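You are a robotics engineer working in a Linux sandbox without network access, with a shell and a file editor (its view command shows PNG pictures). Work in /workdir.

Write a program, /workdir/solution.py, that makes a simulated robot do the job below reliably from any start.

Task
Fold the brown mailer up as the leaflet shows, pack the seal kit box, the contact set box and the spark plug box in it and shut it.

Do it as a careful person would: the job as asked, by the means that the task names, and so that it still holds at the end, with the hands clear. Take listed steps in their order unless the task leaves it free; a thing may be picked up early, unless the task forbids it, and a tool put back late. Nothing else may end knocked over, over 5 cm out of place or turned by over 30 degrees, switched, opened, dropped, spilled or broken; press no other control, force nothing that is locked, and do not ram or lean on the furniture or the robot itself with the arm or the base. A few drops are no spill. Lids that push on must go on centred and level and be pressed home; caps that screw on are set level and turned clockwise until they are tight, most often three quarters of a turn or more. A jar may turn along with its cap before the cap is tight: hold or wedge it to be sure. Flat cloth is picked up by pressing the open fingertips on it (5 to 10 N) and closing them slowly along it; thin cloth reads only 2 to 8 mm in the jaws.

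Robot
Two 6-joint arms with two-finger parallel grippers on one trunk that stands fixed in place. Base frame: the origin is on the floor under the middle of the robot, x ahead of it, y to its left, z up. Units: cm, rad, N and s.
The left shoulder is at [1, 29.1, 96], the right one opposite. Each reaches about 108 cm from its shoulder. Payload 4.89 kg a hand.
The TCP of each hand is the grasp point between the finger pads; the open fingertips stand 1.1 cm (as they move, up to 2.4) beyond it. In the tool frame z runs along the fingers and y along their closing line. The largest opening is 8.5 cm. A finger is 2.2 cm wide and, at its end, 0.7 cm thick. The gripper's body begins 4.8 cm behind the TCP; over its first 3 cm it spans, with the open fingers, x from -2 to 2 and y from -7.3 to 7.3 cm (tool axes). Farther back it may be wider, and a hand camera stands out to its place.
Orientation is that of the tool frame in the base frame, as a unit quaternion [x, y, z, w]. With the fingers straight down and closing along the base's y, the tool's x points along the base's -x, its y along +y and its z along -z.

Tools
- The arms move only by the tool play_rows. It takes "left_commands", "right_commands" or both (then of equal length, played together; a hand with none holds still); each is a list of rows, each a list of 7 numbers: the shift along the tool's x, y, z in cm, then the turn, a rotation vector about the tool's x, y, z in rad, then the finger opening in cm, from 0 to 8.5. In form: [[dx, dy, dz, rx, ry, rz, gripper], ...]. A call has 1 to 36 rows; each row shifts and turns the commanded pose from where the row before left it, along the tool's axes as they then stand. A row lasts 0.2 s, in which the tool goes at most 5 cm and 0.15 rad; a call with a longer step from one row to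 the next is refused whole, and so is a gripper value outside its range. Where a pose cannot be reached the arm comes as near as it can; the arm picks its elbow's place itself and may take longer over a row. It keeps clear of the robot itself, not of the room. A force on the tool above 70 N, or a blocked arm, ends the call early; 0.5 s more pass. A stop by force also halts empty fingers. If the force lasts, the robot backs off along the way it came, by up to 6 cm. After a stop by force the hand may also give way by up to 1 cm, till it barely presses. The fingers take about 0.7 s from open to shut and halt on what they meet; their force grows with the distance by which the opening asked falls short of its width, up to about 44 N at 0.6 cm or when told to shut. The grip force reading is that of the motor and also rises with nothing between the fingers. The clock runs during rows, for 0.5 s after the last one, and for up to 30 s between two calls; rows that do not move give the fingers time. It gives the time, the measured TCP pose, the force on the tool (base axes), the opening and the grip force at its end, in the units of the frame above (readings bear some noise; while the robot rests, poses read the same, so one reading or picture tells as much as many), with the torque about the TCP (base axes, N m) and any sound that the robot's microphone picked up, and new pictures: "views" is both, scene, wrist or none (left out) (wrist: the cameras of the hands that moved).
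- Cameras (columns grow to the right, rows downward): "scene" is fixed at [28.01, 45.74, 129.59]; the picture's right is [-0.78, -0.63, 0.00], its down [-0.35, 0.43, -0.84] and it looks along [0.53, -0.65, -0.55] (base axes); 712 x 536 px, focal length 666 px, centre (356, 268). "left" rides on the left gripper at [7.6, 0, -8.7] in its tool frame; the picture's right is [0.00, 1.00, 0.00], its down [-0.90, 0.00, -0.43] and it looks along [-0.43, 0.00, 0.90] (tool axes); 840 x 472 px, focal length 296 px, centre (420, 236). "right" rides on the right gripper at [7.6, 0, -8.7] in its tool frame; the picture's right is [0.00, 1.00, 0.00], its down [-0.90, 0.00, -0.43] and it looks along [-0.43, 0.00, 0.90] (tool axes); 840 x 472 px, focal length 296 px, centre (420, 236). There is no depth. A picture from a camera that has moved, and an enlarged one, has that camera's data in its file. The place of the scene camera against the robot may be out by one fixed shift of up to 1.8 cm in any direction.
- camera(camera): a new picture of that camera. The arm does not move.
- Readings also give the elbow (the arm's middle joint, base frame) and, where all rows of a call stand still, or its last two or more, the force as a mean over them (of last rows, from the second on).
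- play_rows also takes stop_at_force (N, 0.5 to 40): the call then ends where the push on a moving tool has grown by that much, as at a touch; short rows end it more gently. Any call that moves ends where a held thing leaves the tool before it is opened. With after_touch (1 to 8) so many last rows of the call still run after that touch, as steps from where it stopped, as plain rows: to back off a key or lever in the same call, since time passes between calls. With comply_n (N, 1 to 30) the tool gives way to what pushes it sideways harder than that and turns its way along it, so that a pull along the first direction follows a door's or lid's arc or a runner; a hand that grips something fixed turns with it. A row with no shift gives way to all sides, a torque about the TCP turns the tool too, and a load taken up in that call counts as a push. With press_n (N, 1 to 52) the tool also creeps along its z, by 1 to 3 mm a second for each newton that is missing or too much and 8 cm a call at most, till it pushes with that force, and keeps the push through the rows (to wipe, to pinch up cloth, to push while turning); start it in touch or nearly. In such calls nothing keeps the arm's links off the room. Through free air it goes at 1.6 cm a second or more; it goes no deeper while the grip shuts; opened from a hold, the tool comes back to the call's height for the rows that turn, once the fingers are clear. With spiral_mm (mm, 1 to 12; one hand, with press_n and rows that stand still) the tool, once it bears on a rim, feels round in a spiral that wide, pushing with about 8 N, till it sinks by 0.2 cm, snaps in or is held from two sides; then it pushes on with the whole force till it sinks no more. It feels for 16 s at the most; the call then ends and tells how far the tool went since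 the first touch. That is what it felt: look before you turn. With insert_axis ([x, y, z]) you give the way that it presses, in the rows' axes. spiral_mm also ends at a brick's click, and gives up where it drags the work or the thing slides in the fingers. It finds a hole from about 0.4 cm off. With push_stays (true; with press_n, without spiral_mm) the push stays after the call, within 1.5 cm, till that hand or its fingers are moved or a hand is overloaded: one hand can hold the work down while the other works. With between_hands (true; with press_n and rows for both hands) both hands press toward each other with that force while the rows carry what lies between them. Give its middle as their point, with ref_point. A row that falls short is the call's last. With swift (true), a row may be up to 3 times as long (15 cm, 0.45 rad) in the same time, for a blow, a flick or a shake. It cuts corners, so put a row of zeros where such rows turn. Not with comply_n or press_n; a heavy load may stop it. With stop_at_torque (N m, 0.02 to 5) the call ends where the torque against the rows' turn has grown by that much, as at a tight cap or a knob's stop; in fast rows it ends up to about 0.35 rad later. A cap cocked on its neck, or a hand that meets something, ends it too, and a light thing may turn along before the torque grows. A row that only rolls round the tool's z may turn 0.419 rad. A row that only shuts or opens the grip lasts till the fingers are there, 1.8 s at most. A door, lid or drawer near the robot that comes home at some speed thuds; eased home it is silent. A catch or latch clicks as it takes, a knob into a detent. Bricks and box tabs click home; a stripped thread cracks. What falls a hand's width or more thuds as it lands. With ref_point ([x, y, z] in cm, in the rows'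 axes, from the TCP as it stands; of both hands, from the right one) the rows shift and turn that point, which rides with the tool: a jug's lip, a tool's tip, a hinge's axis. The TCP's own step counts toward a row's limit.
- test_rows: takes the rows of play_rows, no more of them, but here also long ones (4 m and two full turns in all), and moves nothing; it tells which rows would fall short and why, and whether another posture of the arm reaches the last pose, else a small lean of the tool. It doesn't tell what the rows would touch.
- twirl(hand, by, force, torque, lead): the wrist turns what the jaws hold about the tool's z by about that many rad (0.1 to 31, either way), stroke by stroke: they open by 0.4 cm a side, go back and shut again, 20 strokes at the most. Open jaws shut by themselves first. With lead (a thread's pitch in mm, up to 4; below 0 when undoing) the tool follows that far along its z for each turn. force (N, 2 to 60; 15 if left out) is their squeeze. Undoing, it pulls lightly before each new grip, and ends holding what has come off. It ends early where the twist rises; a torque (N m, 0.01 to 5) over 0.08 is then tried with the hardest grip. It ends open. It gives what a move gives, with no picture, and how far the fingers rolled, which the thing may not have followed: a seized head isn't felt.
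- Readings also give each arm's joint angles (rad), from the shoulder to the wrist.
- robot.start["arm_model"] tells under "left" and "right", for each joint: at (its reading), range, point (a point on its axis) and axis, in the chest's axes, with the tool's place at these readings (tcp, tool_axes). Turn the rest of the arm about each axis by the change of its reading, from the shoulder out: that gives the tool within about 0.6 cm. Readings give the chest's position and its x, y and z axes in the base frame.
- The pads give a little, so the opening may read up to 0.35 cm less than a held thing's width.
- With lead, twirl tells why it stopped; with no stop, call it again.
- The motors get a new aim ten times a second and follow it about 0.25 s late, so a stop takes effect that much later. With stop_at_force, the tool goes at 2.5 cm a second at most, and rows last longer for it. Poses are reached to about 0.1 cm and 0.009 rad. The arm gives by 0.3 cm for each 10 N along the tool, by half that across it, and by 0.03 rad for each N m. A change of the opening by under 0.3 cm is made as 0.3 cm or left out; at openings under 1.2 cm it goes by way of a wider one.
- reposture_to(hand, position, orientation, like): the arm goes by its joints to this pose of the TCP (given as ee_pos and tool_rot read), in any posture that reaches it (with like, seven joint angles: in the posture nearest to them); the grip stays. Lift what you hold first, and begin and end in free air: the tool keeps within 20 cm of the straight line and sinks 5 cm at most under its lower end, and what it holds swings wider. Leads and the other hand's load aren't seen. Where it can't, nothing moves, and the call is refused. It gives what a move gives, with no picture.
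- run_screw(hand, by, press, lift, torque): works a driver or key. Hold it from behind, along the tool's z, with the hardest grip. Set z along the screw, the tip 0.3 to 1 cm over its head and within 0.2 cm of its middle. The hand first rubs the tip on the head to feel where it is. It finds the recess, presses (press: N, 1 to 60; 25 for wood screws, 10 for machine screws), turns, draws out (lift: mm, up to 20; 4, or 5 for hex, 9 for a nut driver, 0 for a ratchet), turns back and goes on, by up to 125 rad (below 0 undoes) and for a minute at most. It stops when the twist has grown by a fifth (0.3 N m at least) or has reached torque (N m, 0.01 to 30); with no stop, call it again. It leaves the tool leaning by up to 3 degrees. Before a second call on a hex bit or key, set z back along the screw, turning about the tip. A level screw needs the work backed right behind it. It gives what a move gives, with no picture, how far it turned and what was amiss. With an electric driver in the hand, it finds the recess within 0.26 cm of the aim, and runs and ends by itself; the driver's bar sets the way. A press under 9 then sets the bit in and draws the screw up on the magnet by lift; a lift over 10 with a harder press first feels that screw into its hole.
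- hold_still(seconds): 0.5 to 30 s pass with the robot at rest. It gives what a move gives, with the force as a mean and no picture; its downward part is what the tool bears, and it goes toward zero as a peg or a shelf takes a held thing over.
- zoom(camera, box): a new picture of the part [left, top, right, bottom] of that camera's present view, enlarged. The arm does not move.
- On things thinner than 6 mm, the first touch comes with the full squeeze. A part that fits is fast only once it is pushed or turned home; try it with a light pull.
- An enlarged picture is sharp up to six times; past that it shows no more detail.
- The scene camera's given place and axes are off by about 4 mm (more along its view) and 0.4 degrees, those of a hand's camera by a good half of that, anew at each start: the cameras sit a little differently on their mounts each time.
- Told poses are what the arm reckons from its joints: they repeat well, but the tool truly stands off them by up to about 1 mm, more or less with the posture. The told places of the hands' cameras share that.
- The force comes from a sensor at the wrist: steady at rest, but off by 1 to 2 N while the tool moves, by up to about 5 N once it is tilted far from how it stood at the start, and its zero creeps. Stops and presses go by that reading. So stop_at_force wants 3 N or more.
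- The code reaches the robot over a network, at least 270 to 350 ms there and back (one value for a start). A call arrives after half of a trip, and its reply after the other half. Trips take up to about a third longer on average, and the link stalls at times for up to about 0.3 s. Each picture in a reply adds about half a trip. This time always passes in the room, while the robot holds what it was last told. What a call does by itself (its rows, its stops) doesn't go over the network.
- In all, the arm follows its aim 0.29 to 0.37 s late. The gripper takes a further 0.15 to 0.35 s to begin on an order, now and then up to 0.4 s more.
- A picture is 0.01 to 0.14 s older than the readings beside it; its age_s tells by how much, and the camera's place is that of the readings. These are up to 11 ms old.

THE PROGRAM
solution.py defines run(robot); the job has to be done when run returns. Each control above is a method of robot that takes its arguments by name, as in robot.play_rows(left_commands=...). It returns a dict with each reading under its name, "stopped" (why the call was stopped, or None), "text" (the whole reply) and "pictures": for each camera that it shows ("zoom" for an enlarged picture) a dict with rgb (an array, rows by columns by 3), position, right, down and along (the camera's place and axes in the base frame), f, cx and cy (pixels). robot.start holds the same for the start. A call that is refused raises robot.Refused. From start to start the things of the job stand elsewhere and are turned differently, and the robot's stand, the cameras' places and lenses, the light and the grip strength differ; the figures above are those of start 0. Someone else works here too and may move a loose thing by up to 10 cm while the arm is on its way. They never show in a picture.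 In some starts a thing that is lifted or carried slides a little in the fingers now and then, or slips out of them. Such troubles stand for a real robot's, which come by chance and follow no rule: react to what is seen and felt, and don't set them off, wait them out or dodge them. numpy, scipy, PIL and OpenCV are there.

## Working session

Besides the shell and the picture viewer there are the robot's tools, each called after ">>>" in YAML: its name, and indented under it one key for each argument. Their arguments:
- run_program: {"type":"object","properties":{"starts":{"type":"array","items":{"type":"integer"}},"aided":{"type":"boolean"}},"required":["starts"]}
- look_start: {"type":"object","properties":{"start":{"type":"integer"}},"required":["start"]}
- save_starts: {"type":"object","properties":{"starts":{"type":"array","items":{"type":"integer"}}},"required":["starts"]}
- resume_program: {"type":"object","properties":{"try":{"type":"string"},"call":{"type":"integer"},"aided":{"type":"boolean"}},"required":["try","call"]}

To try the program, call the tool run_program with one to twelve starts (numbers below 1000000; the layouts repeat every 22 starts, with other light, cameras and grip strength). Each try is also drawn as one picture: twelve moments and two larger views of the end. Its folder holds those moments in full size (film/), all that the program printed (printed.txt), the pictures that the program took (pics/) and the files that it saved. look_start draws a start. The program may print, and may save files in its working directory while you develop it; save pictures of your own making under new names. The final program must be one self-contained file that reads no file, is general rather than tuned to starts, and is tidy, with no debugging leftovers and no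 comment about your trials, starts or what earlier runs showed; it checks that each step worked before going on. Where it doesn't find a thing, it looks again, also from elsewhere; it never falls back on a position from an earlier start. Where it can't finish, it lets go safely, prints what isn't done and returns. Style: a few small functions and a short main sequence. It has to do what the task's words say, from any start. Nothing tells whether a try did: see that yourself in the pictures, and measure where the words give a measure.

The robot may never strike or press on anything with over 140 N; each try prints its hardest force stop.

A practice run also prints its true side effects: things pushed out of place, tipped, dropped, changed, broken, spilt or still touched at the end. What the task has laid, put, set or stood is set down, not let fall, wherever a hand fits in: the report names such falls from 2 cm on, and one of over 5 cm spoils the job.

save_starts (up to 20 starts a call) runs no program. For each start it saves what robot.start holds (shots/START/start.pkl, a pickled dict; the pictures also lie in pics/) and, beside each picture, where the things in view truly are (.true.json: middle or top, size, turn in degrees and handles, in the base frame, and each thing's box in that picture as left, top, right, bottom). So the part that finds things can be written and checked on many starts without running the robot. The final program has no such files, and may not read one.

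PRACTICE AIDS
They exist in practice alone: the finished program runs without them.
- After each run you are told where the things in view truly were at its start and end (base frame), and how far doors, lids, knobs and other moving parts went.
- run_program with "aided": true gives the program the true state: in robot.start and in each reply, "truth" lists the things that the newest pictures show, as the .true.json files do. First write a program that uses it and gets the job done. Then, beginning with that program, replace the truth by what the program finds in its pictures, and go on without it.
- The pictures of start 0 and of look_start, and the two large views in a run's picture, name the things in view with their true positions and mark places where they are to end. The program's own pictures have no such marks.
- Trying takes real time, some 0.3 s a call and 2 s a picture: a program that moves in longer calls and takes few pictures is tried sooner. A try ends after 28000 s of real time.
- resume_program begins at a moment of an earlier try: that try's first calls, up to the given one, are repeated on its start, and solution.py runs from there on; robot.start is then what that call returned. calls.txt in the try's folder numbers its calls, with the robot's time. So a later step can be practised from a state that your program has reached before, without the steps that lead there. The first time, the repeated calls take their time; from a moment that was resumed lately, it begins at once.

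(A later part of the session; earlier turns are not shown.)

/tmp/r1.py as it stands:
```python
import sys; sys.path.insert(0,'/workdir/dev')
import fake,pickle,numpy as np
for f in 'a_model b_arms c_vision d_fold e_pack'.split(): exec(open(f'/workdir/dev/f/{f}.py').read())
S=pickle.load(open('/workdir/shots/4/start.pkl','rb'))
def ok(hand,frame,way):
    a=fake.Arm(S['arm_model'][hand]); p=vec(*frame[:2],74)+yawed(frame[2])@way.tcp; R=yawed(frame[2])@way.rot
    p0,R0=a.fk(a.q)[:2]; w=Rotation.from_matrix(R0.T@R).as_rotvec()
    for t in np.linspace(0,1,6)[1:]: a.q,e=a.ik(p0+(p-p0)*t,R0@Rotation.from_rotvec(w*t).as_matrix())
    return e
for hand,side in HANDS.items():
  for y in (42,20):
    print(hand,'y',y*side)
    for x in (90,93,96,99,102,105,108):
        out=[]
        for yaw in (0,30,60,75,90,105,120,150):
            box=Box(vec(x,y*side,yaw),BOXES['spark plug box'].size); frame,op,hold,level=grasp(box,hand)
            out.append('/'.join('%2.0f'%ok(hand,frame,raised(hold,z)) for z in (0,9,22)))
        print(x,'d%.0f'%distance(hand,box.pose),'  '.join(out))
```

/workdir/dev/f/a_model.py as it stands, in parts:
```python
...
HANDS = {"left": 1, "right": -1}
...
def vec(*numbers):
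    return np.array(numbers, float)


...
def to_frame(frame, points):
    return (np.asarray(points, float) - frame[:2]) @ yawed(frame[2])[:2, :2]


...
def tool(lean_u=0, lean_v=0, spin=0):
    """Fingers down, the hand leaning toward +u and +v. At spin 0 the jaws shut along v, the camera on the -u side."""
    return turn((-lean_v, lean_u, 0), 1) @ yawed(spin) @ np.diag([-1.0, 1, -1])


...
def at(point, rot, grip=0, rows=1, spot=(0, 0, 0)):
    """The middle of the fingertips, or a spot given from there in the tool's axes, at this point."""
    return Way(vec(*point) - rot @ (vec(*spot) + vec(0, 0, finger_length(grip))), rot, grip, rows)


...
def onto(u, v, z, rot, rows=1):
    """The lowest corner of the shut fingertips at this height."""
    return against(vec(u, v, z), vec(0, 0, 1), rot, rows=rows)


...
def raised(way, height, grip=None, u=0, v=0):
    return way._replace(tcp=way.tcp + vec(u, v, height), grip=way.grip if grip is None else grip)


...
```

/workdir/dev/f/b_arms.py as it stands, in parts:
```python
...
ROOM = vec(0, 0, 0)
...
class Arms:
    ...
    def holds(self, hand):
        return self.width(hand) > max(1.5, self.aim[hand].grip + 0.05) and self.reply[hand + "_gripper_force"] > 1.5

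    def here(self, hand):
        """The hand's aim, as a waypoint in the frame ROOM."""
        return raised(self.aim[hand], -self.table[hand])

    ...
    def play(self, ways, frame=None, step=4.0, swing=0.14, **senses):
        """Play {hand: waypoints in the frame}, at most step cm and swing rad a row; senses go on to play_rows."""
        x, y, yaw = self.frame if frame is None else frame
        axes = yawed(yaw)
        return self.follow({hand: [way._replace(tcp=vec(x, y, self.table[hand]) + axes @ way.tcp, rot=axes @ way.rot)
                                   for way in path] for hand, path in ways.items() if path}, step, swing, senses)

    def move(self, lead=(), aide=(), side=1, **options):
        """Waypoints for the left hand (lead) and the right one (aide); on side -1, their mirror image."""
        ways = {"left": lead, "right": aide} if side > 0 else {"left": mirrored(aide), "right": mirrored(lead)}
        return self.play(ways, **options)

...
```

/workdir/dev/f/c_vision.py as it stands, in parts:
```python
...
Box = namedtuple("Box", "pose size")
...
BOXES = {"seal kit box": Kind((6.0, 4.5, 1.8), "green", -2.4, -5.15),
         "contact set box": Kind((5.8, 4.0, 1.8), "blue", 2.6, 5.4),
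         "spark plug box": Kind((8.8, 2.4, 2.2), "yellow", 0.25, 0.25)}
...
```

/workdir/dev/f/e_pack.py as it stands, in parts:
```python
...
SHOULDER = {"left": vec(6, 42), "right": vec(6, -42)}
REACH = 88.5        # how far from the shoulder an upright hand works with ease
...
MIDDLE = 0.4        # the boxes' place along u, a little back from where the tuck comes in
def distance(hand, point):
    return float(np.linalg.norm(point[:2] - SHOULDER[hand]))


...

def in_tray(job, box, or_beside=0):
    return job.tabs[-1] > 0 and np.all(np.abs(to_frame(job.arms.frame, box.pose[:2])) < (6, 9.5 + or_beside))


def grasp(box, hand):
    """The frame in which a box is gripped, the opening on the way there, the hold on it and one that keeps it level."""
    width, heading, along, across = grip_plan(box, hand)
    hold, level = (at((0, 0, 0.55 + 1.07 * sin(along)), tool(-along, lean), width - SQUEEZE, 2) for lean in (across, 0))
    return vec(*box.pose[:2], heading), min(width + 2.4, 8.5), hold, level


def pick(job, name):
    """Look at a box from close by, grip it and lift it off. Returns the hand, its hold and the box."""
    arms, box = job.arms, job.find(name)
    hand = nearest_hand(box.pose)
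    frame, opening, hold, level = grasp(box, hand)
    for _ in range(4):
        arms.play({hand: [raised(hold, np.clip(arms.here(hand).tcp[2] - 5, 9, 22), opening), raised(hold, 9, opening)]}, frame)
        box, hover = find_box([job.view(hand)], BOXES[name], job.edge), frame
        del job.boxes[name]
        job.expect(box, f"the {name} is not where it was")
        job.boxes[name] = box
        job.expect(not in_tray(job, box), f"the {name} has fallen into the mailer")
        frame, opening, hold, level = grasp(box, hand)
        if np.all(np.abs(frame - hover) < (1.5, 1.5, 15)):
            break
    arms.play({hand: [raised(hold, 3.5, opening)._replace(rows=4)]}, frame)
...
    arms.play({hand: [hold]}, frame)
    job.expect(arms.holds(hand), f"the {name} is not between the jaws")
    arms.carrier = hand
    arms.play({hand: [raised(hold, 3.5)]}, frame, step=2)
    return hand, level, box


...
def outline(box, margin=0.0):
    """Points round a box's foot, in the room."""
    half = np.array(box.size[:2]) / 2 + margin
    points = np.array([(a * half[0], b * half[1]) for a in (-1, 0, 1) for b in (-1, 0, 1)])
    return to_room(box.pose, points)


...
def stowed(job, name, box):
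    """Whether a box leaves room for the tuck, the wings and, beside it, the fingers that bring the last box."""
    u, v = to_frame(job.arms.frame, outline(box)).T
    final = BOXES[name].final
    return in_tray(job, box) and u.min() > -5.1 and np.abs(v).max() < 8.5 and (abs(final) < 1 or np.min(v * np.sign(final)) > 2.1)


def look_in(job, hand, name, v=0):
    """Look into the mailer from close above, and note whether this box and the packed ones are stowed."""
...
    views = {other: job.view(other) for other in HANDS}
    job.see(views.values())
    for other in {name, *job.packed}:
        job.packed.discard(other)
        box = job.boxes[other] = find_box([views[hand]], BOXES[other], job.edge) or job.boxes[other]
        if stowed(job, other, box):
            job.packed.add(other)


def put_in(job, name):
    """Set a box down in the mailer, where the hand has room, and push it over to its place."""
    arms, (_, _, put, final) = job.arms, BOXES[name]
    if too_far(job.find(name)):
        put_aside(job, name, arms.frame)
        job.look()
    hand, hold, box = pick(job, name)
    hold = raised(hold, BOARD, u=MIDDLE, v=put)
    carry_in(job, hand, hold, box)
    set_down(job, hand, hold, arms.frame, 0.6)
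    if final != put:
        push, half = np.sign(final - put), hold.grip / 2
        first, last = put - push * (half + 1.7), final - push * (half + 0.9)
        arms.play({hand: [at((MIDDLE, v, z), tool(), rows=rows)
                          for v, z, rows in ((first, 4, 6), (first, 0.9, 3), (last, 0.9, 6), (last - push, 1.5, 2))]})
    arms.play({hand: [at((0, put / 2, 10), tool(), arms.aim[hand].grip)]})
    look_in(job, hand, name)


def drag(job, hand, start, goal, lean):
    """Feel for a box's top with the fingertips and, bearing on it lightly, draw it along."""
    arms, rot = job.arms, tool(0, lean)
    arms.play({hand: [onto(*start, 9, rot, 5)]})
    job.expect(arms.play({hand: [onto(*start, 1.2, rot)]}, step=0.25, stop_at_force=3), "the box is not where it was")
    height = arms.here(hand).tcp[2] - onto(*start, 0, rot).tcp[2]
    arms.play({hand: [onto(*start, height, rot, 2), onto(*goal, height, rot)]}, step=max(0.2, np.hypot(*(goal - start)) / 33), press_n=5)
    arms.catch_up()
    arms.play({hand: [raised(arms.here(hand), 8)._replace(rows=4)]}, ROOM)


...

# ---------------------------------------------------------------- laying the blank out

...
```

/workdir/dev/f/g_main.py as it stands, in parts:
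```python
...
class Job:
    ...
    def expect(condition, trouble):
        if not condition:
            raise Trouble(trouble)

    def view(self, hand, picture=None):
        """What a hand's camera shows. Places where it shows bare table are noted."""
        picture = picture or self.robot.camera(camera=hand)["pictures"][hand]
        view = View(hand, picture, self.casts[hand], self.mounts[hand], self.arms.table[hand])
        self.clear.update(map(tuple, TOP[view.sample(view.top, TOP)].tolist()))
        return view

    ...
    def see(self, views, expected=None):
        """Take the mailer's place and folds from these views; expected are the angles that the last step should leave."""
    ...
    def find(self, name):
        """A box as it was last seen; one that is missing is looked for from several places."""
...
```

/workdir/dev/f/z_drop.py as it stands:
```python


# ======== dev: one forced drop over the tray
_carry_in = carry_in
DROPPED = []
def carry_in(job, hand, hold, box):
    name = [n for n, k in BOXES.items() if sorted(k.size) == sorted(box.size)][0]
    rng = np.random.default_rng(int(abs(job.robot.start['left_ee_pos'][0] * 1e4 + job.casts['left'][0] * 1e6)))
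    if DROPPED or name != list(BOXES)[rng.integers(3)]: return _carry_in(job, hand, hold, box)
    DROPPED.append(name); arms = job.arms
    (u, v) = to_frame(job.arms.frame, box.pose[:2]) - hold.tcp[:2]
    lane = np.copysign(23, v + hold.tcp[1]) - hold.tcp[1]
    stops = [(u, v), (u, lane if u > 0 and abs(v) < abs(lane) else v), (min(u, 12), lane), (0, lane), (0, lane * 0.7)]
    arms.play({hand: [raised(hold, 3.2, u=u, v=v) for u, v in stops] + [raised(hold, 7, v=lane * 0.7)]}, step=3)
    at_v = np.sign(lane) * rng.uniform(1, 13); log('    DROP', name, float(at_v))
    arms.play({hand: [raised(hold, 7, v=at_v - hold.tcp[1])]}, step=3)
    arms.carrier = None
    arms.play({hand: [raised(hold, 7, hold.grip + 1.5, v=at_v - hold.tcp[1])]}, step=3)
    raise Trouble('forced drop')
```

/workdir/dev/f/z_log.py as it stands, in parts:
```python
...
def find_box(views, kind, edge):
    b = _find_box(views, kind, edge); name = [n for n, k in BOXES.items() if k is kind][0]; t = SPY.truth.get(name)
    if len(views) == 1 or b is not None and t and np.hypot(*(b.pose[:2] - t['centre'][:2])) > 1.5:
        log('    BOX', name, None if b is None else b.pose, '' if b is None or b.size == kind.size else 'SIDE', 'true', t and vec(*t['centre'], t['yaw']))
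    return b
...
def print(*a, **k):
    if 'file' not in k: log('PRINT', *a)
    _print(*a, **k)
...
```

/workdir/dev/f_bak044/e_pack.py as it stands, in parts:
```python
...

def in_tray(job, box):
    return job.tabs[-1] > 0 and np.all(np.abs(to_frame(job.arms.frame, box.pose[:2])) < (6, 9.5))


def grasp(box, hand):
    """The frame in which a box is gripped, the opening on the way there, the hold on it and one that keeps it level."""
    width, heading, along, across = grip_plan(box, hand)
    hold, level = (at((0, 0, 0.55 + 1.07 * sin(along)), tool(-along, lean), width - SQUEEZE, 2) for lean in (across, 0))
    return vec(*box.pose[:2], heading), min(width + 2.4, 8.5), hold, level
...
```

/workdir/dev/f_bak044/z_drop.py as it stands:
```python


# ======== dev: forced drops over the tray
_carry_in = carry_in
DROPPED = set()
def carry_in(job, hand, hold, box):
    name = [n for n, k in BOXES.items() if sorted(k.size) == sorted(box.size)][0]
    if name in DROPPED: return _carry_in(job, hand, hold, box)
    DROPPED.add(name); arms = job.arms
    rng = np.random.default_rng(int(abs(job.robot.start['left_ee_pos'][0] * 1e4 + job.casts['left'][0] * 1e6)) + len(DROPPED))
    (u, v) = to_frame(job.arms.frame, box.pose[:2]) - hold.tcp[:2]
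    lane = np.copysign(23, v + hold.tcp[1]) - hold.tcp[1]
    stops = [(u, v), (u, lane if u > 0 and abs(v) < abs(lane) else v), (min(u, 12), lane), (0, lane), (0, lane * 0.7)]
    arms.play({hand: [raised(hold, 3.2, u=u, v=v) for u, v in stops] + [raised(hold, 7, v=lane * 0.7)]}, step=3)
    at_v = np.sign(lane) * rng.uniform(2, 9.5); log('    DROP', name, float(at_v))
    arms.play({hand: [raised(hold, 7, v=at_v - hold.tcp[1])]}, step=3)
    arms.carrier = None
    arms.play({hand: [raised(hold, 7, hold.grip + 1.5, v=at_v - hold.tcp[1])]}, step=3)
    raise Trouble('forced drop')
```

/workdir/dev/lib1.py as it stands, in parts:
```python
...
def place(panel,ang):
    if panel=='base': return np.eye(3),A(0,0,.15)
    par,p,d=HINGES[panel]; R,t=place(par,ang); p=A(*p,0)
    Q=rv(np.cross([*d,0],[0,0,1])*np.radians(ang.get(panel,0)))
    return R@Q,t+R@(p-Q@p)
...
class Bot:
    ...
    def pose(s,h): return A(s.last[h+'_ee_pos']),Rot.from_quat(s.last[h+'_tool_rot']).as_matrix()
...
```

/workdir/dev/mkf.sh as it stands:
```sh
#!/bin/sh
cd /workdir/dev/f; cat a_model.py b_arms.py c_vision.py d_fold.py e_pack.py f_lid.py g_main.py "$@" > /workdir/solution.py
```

```bash
cd /workdir/dev; python3 - <<'E'
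def sub(fn, a, b):
    s = open(fn).read(); assert s.count(a) == 1, (fn, a, s.count(a)); open(fn, 'w').write(s.replace(a, b))
P = 'f/e_pack.py'
sub(P, '''def in_tray(job, box, or_beside=0):
    return job.tabs[-1] > 0 and np.all(np.abs(to_frame(job.arms.frame, box.pose[:2])) < (6, 9.5 + or_beside))
''', '''def in_tray(job, box):
    return job.tabs[-1] > 0 and np.all(np.abs(to_frame(job.arms.frame, box.pose[:2])) < (6, 9.5))


def hemmed_in(job, box):
    """Whether a box lies in the folded mailer, or so near it that the open jaws have no room."""
    return job.tabs[-1] > 0 and np.all(np.abs(to_frame(job.arms.frame, box.pose[:2]) - (3, 0)) < (11, 16.5))
''')
sub(P, '''        arms.play({hand: [raised(hold, np.clip(arms.here(hand).tcp[2] - 5, 9, 22), opening), raised(hold, 9, opening)]}, frame)
''', '''        # High up, on its way over the lid, the arm reaches less far.
        short = to_frame(frame, SHOULDER[hand]) * np.clip((distance(hand, frame) + 3) / REACH - 1, 0, 0.06)
        high = raised(hold, np.clip(arms.here(hand).tcp[2] - 5, 9, 22), opening, *short)
        arms.play({hand: [high, raised(hold, 9, opening)]}, frame)
''')
sub(P, '''not in_tray(job, box), f"the {name} has fallen into the mailer")''', '''not hemmed_in(job, box), f"the jaws have no room round the {name}")''')
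sub(P, '''    arms.play({hand: [hold]}, frame)
''', '''    arms.play({hand: [hold]}, frame)
    if not arms.holds(hand):        # it may have rolled onto a side that is a little narrower
        hold, level = (way._replace(grip=way.grip - 0.3) for way in (hold, level))
        arms.play({hand: [hold]}, frame)
''')
s = open(P).read()
a, b = s.index('def look_in'), s.index('def put_in')
s = s[:a] + '''def look_in(job, hand, names, v=0):
    """Look into the mailer from close above, and note which of these boxes are stowed."""
    job.arms.play({hand: [at((-1, v, 15), tool(), 6)]})
    views = {other: job.view(other) for other in HANDS}
    job.see(views.values())
    for name in names:
        job.packed.discard(name)
        job.boxes[name] = find_box([views[hand]], BOXES[name], job.edge) or job.boxes[name]
        if stowed(job, name, job.boxes[name]):
            job.packed.add(name)


''' + s[b:]
s = s.replace('''arms.aim[hand].grip)]})
    look_in(job, hand, name)''', '''arms.aim[hand].grip)]})
    look_in(job, hand, job.packed | {name})''')
a, b = s.index('def drag'), s.index('# ---------------------------------------------------------------- laying')
s = s[:a] + '''def drag_home(job, hand, name):
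    """Feel for the top of a box that lies askew in the mailer and, bearing on it lightly, draw it to its place."""
    arms, goal = job.arms, vec(MIDDLE, BOXES[name].final)
    start = np.clip(to_frame(arms.frame, job.boxes[name].pose[:2]), (-3.5, -7.4), (3.5, 7.4))
    rot, step = tool(0, -start[1]), max(0.2, np.linalg.norm(goal - start) / 33)
    arms.play({hand: [onto(*start, 9, rot, 5)]})
    job.expect(arms.play({hand: [onto(*start, 1.2, rot)]}, step=0.25, stop_at_force=3), f"the {name} is not where it was")
    height = arms.here(hand).tcp[2] - onto(*start, 0, rot).tcp[2]
    arms.play({hand: [onto(*start, height, rot, 2), onto(*goal, height, rot)]}, step=step, press_n=5)
    arms.play({hand: [raised(arms.here(hand), 8)._replace(rows=4)]}, ROOM)
    look_in(job, hand, job.packed | {name})


def push_clear(job, hand, name):
    """Get a fingertip in between the mailer's side and a box, easing the mailer off if need be, and push the box away."""
    u, v = to_frame(job.arms.frame, outline(job.boxes[name])).T
    gap = np.abs(v).min() - 1.4
    stops = ((16, 10), (16, 3.6), (gap - 0.5, 3.6), (gap, 3.4), (gap, 0.7), (gap + 7.5, 0.7), (gap + 6.5, 8))
    job.arms.move([at((u.mean(), *stop), tool(0, 25), rows=3) for stop in stops], side=HANDS[hand], step=1.2)
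    del job.boxes[name]


def pack_next(job):
    name = next(name for name in BOXES if name not in job.packed)
    if not hemmed_in(job, job.find(name)):
        return put_in(job, name)
    v = to_frame(job.arms.frame, job.boxes[name].pose[:2])[1]
    hand = "left" if v > 0 else "right"
    look_in(job, hand, [name], 0.8 * v)
    if name not in job.packed:
        (drag_home if in_tray(job, job.boxes[name]) else push_clear)(job, hand, name)


''' + s[b:]
open(P, 'w').write(s)
E
sed -n '/^def pick/,/^def set_down/p' f/e_pack.py; cat > /tmp/r2.py <<'E'
exec(open('/tmp/r1.py').read().split('for hand,side in')[0])
for hand,side in (('left',1),('right',-1)):
  for y in (42,20):
    for x in (90,93,94.5,96,97.5,99,102):
        out=[]
        for yaw in (0,30,60,75,90,105,120,150):
            box=Box(vec(x,y*side,yaw),BOXES['spark plug box'].size); frame,op,hold,level=grasp(box,hand)
            short = to_frame(frame, SHOULDER[hand]) * np.clip((distance(hand, frame) + 3) / REACH - 1, 0, 0.06)
            out.append('/'.join('%2.0f'%ok(hand,frame,w) for w in (hold,raised(hold,9),raised(hold,22,op,*short))))
        print(hand[0],y,x,'d%.0f'%distance(hand,box.pose),'  '.join(out))
E
python3 /tmp/r2.py
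```

```text
def pick(job, name):
    """Look at a box from close by, grip it and lift it off. Returns the hand, its hold and the box."""
    arms, box = job.arms, job.find(name)
    hand = nearest_hand(box.pose)
    frame, opening, hold, level = grasp(box, hand)
    for _ in range(4):
        # High up, on its way over the lid, the arm reaches less far.
        short = to_frame(frame, SHOULDER[hand]) * np.clip((distance(hand, frame) + 3) / REACH - 1, 0, 0.06)
        high = raised(hold, np.clip(arms.here(hand).tcp[2] - 5, 9, 22), opening, *short)
        arms.play({hand: [high, raised(hold, 9, opening)]}, frame)
        box, hover = find_box([job.view(hand)], BOXES[name], job.edge), frame
        del job.boxes[name]
        job.expect(box, f"the {name} is not where it was")
        job.boxes[name] = box
        job.expect(not hemmed_in(job, box), f"the jaws have no room round the {name}")
        frame, opening, hold, level = grasp(box, hand)
        if np.all(np.abs(frame - hover) < (1.5, 1.5, 15)):
            break
    arms.play({hand: [raised(hold, 3.5, opening)._replace(rows=4)]}, frame)
    job.expect(not arms.play({hand: [raised(hold, 0, opening)]}, frame, stop_at_force=8), f"a finger met the {name}")
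    arms.play({hand: [hold]}, frame)
    if not arms.holds(hand):        # it may have rolled onto a side that is a little narrower
        hold, level = (way._replace(grip=way.grip - 0.3) for way in (hold, level))
        arms.play({hand: [hold]}, frame)
    job.expect(arms.holds(hand), f"the {name} is not between the jaws")
    arms.carrier = hand
    arms.play({hand: [raised(hold, 3.5)]}, frame, step=2)
    return hand, level, box


def set_down(job, hand, hold, frame, play):
l 42 90 d84  0/ 0/ 0   0/ 0/ 0   0/ 0/ 0   0/ 0/ 0   0/ 0/ 0   0/ 0/ 0   0/ 0/ 0   0/ 0/ 0
l 42 93 d87  0/ 0/ 0   0/ 0/ 0   0/ 0/ 0   0/ 0/ 0   0/ 0/ 0   0/ 0/ 0   0/ 0/ 0   0/ 0/ 0
l 42 94.5 d88  0/ 0/ 0   0/ 0/ 0   0/ 0/ 0   0/ 0/ 0   0/ 0/ 0   0/ 0/ 0   0/ 0/ 0   0/ 0/ 0
l 42 96 d90  0/ 0/ 0   0/ 0/ 0   0/ 0/ 0   0/ 0/ 0   0/ 0/ 0   0/ 0/ 0   0/ 0/ 0   0/ 0/ 0
l 42 97.5 d92  0/ 0/ 0   0/ 0/ 0   0/ 0/ 0   0/ 0/ 0   0/ 0/ 0   0/ 0/ 0   0/ 0/ 0   0/ 0/ 0
l 42 99 d93  0/ 0/ 0   0/ 0/ 0   0/ 0/ 0   0/ 0/ 0   0/ 0/ 0   0/ 0/ 0   0/ 0/ 0   0/ 0/ 0
l 42 102 d96  0/ 0/ 0   0/ 0/ 0   0/ 0/ 0   0/ 0/ 0  13/11/ 0   0/ 0/ 0   0/ 0/ 0   0/ 0/ 0
l 20 90 d87  0/ 0/ 0   0/ 0/ 0   0/ 0/ 0   0/ 0/ 0   0/ 0/ 0   0/ 0/ 0   0/ 0/ 0   0/ 0/ 0
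l 20 93 d90  0/ 0/ 0   0/ 0/ 0   0/ 0/ 0   0/ 0/ 0   0/ 0/ 0   0/ 0/ 0   0/ 0/ 0   0/ 0/ 0
l 20 94.5 d91  0/ 0/ 0   0/ 0/ 0   0/ 0/ 0   0/ 0/ 0   0/ 0/ 0   0/ 0/ 0   0/ 0/ 0   0/ 0/ 0
l 20 96 d93  0/ 0/ 0   0/ 0/ 0   0/ 0/ 0   0/ 0/ 0   0/ 0/ 0   0/ 0/ 0   0/ 0/ 0   0/ 0/ 0
l 20 97.5 d94  0/ 0/ 0   0/ 0/ 0   0/ 0/ 0   0/ 0/ 0   0/ 0/ 0   0/ 0/ 0   0/ 0/ 0   0/ 0/ 0
l 20 99 d96  0/ 0/ 0   0/ 0/ 0   0/ 0/ 0   2/ 9/ 0   0/ 0/ 0   0/ 0/ 0   0/ 0/ 0   0/ 0/ 0
l 20 102 d98  0/ 0/ 0   0/ 0/ 0   1/ 4/ 0  22/34/ 3   1/ 9/ 0   0/ 0/ 0   0/ 0/ 0   0/ 0/ 0
r 42 90 d84  0/ 0/ 0   0/ 0/ 0   0/ 0/ 0   0/ 0/ 0   0/ 0/ 0   0/ 0/ 0   0/ 0/ 0   0/ 0/ 0
r 42 93 d87  0/ 0/ 0   0/ 0/ 0   0/ 0/ 0   0/ 0/ 0   0/ 0/ 0   0/ 0/ 0   0/ 0/ 0   0/ 0/ 0
r 42 94.5 d88  0/ 0/ 0   0/ 0/ 0   0/ 0/ 0   0/ 0/ 0   0/ 0/ 0   0/ 0/ 0   0/ 0/ 0   0/ 0/ 0
r 42 96 d90  0/ 0/ 0   0/ 0/ 0   0/ 0/ 0   0/ 0/ 0   0/ 0/ 0   0/ 0/ 0   0/ 0/ 0   0/ 0/ 0
r 42 97.5 d92  0/ 0/ 0   0/ 0/ 0   0/ 0/ 0   0/ 0/ 0   0/ 0/ 0   0/ 0/ 0   0/ 0/ 0   0/ 0/ 0
r 42 99 d93  0/ 0/ 0   0/ 0/ 0   0/ 0/ 0   0/ 0/ 0   0/ 0/ 0   0/ 0/ 0   0/ 0/ 0   0/ 0/ 0
r 42 102 d96  0/ 0/ 0   0/ 0/ 0   0/ 0/ 0   0/ 0/ 0  20/11/ 0   0/ 0/ 0   0/ 0/ 0   0/ 0/ 0
r 20 90 d87  0/ 0/ 0   0/ 0/ 0   0/ 0/ 0   0/ 0/ 0   0/ 0/ 0   0/ 0/ 0   0/ 0/ 0   0/ 0/ 0
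r 20 93 d90  0/ 0/ 0   0/ 0/ 0   0/ 0/ 0   0/ 0/ 0   0/ 0/ 0   0/ 0/ 0   0/ 0/ 0   0/ 0/ 0
r 20 94.5 d91  0/ 0/ 0   0/ 0/ 0   0/ 0/ 0   0/ 0/ 0   0/ 0/ 0   0/ 0/ 0   0/ 0/ 0   0/ 0/ 0
r 20 96 d93  0/ 0/ 0   0/ 0/ 0   0/ 0/ 0   0/ 0/ 0   0/ 0/ 0   0/ 0/ 0   0/ 0/ 0   0/ 0/ 0
r 20 97.5 d94  0/ 0/ 0   0/ 0/ 0   0/ 0/ 0   0/ 0/ 0   0/ 0/ 0   0/ 0/ 0   0/ 0/ 0   0/ 0/ 0
r 20 99 d96  0/ 0/ 0   0/ 0/ 0   0/ 0/ 0   0/ 0/ 0   0/ 0/ 0   8/19/ 0   0/ 0/ 0   0/ 0/ 0
r 20 102 d98  0/ 0/ 0   0/ 0/ 0   0/ 0/ 0   0/ 0/ 0   1/ 8/ 0  32/34/ 3   0/ 4/ 0   0/ 0/ 0
```

```bash
cd /workdir/dev; ./mkf.sh z_log.py z_drop.py; python3 -c "import ast;ast.parse(open('/workdir/solution.py').read())"
```

```text
(no output)
```

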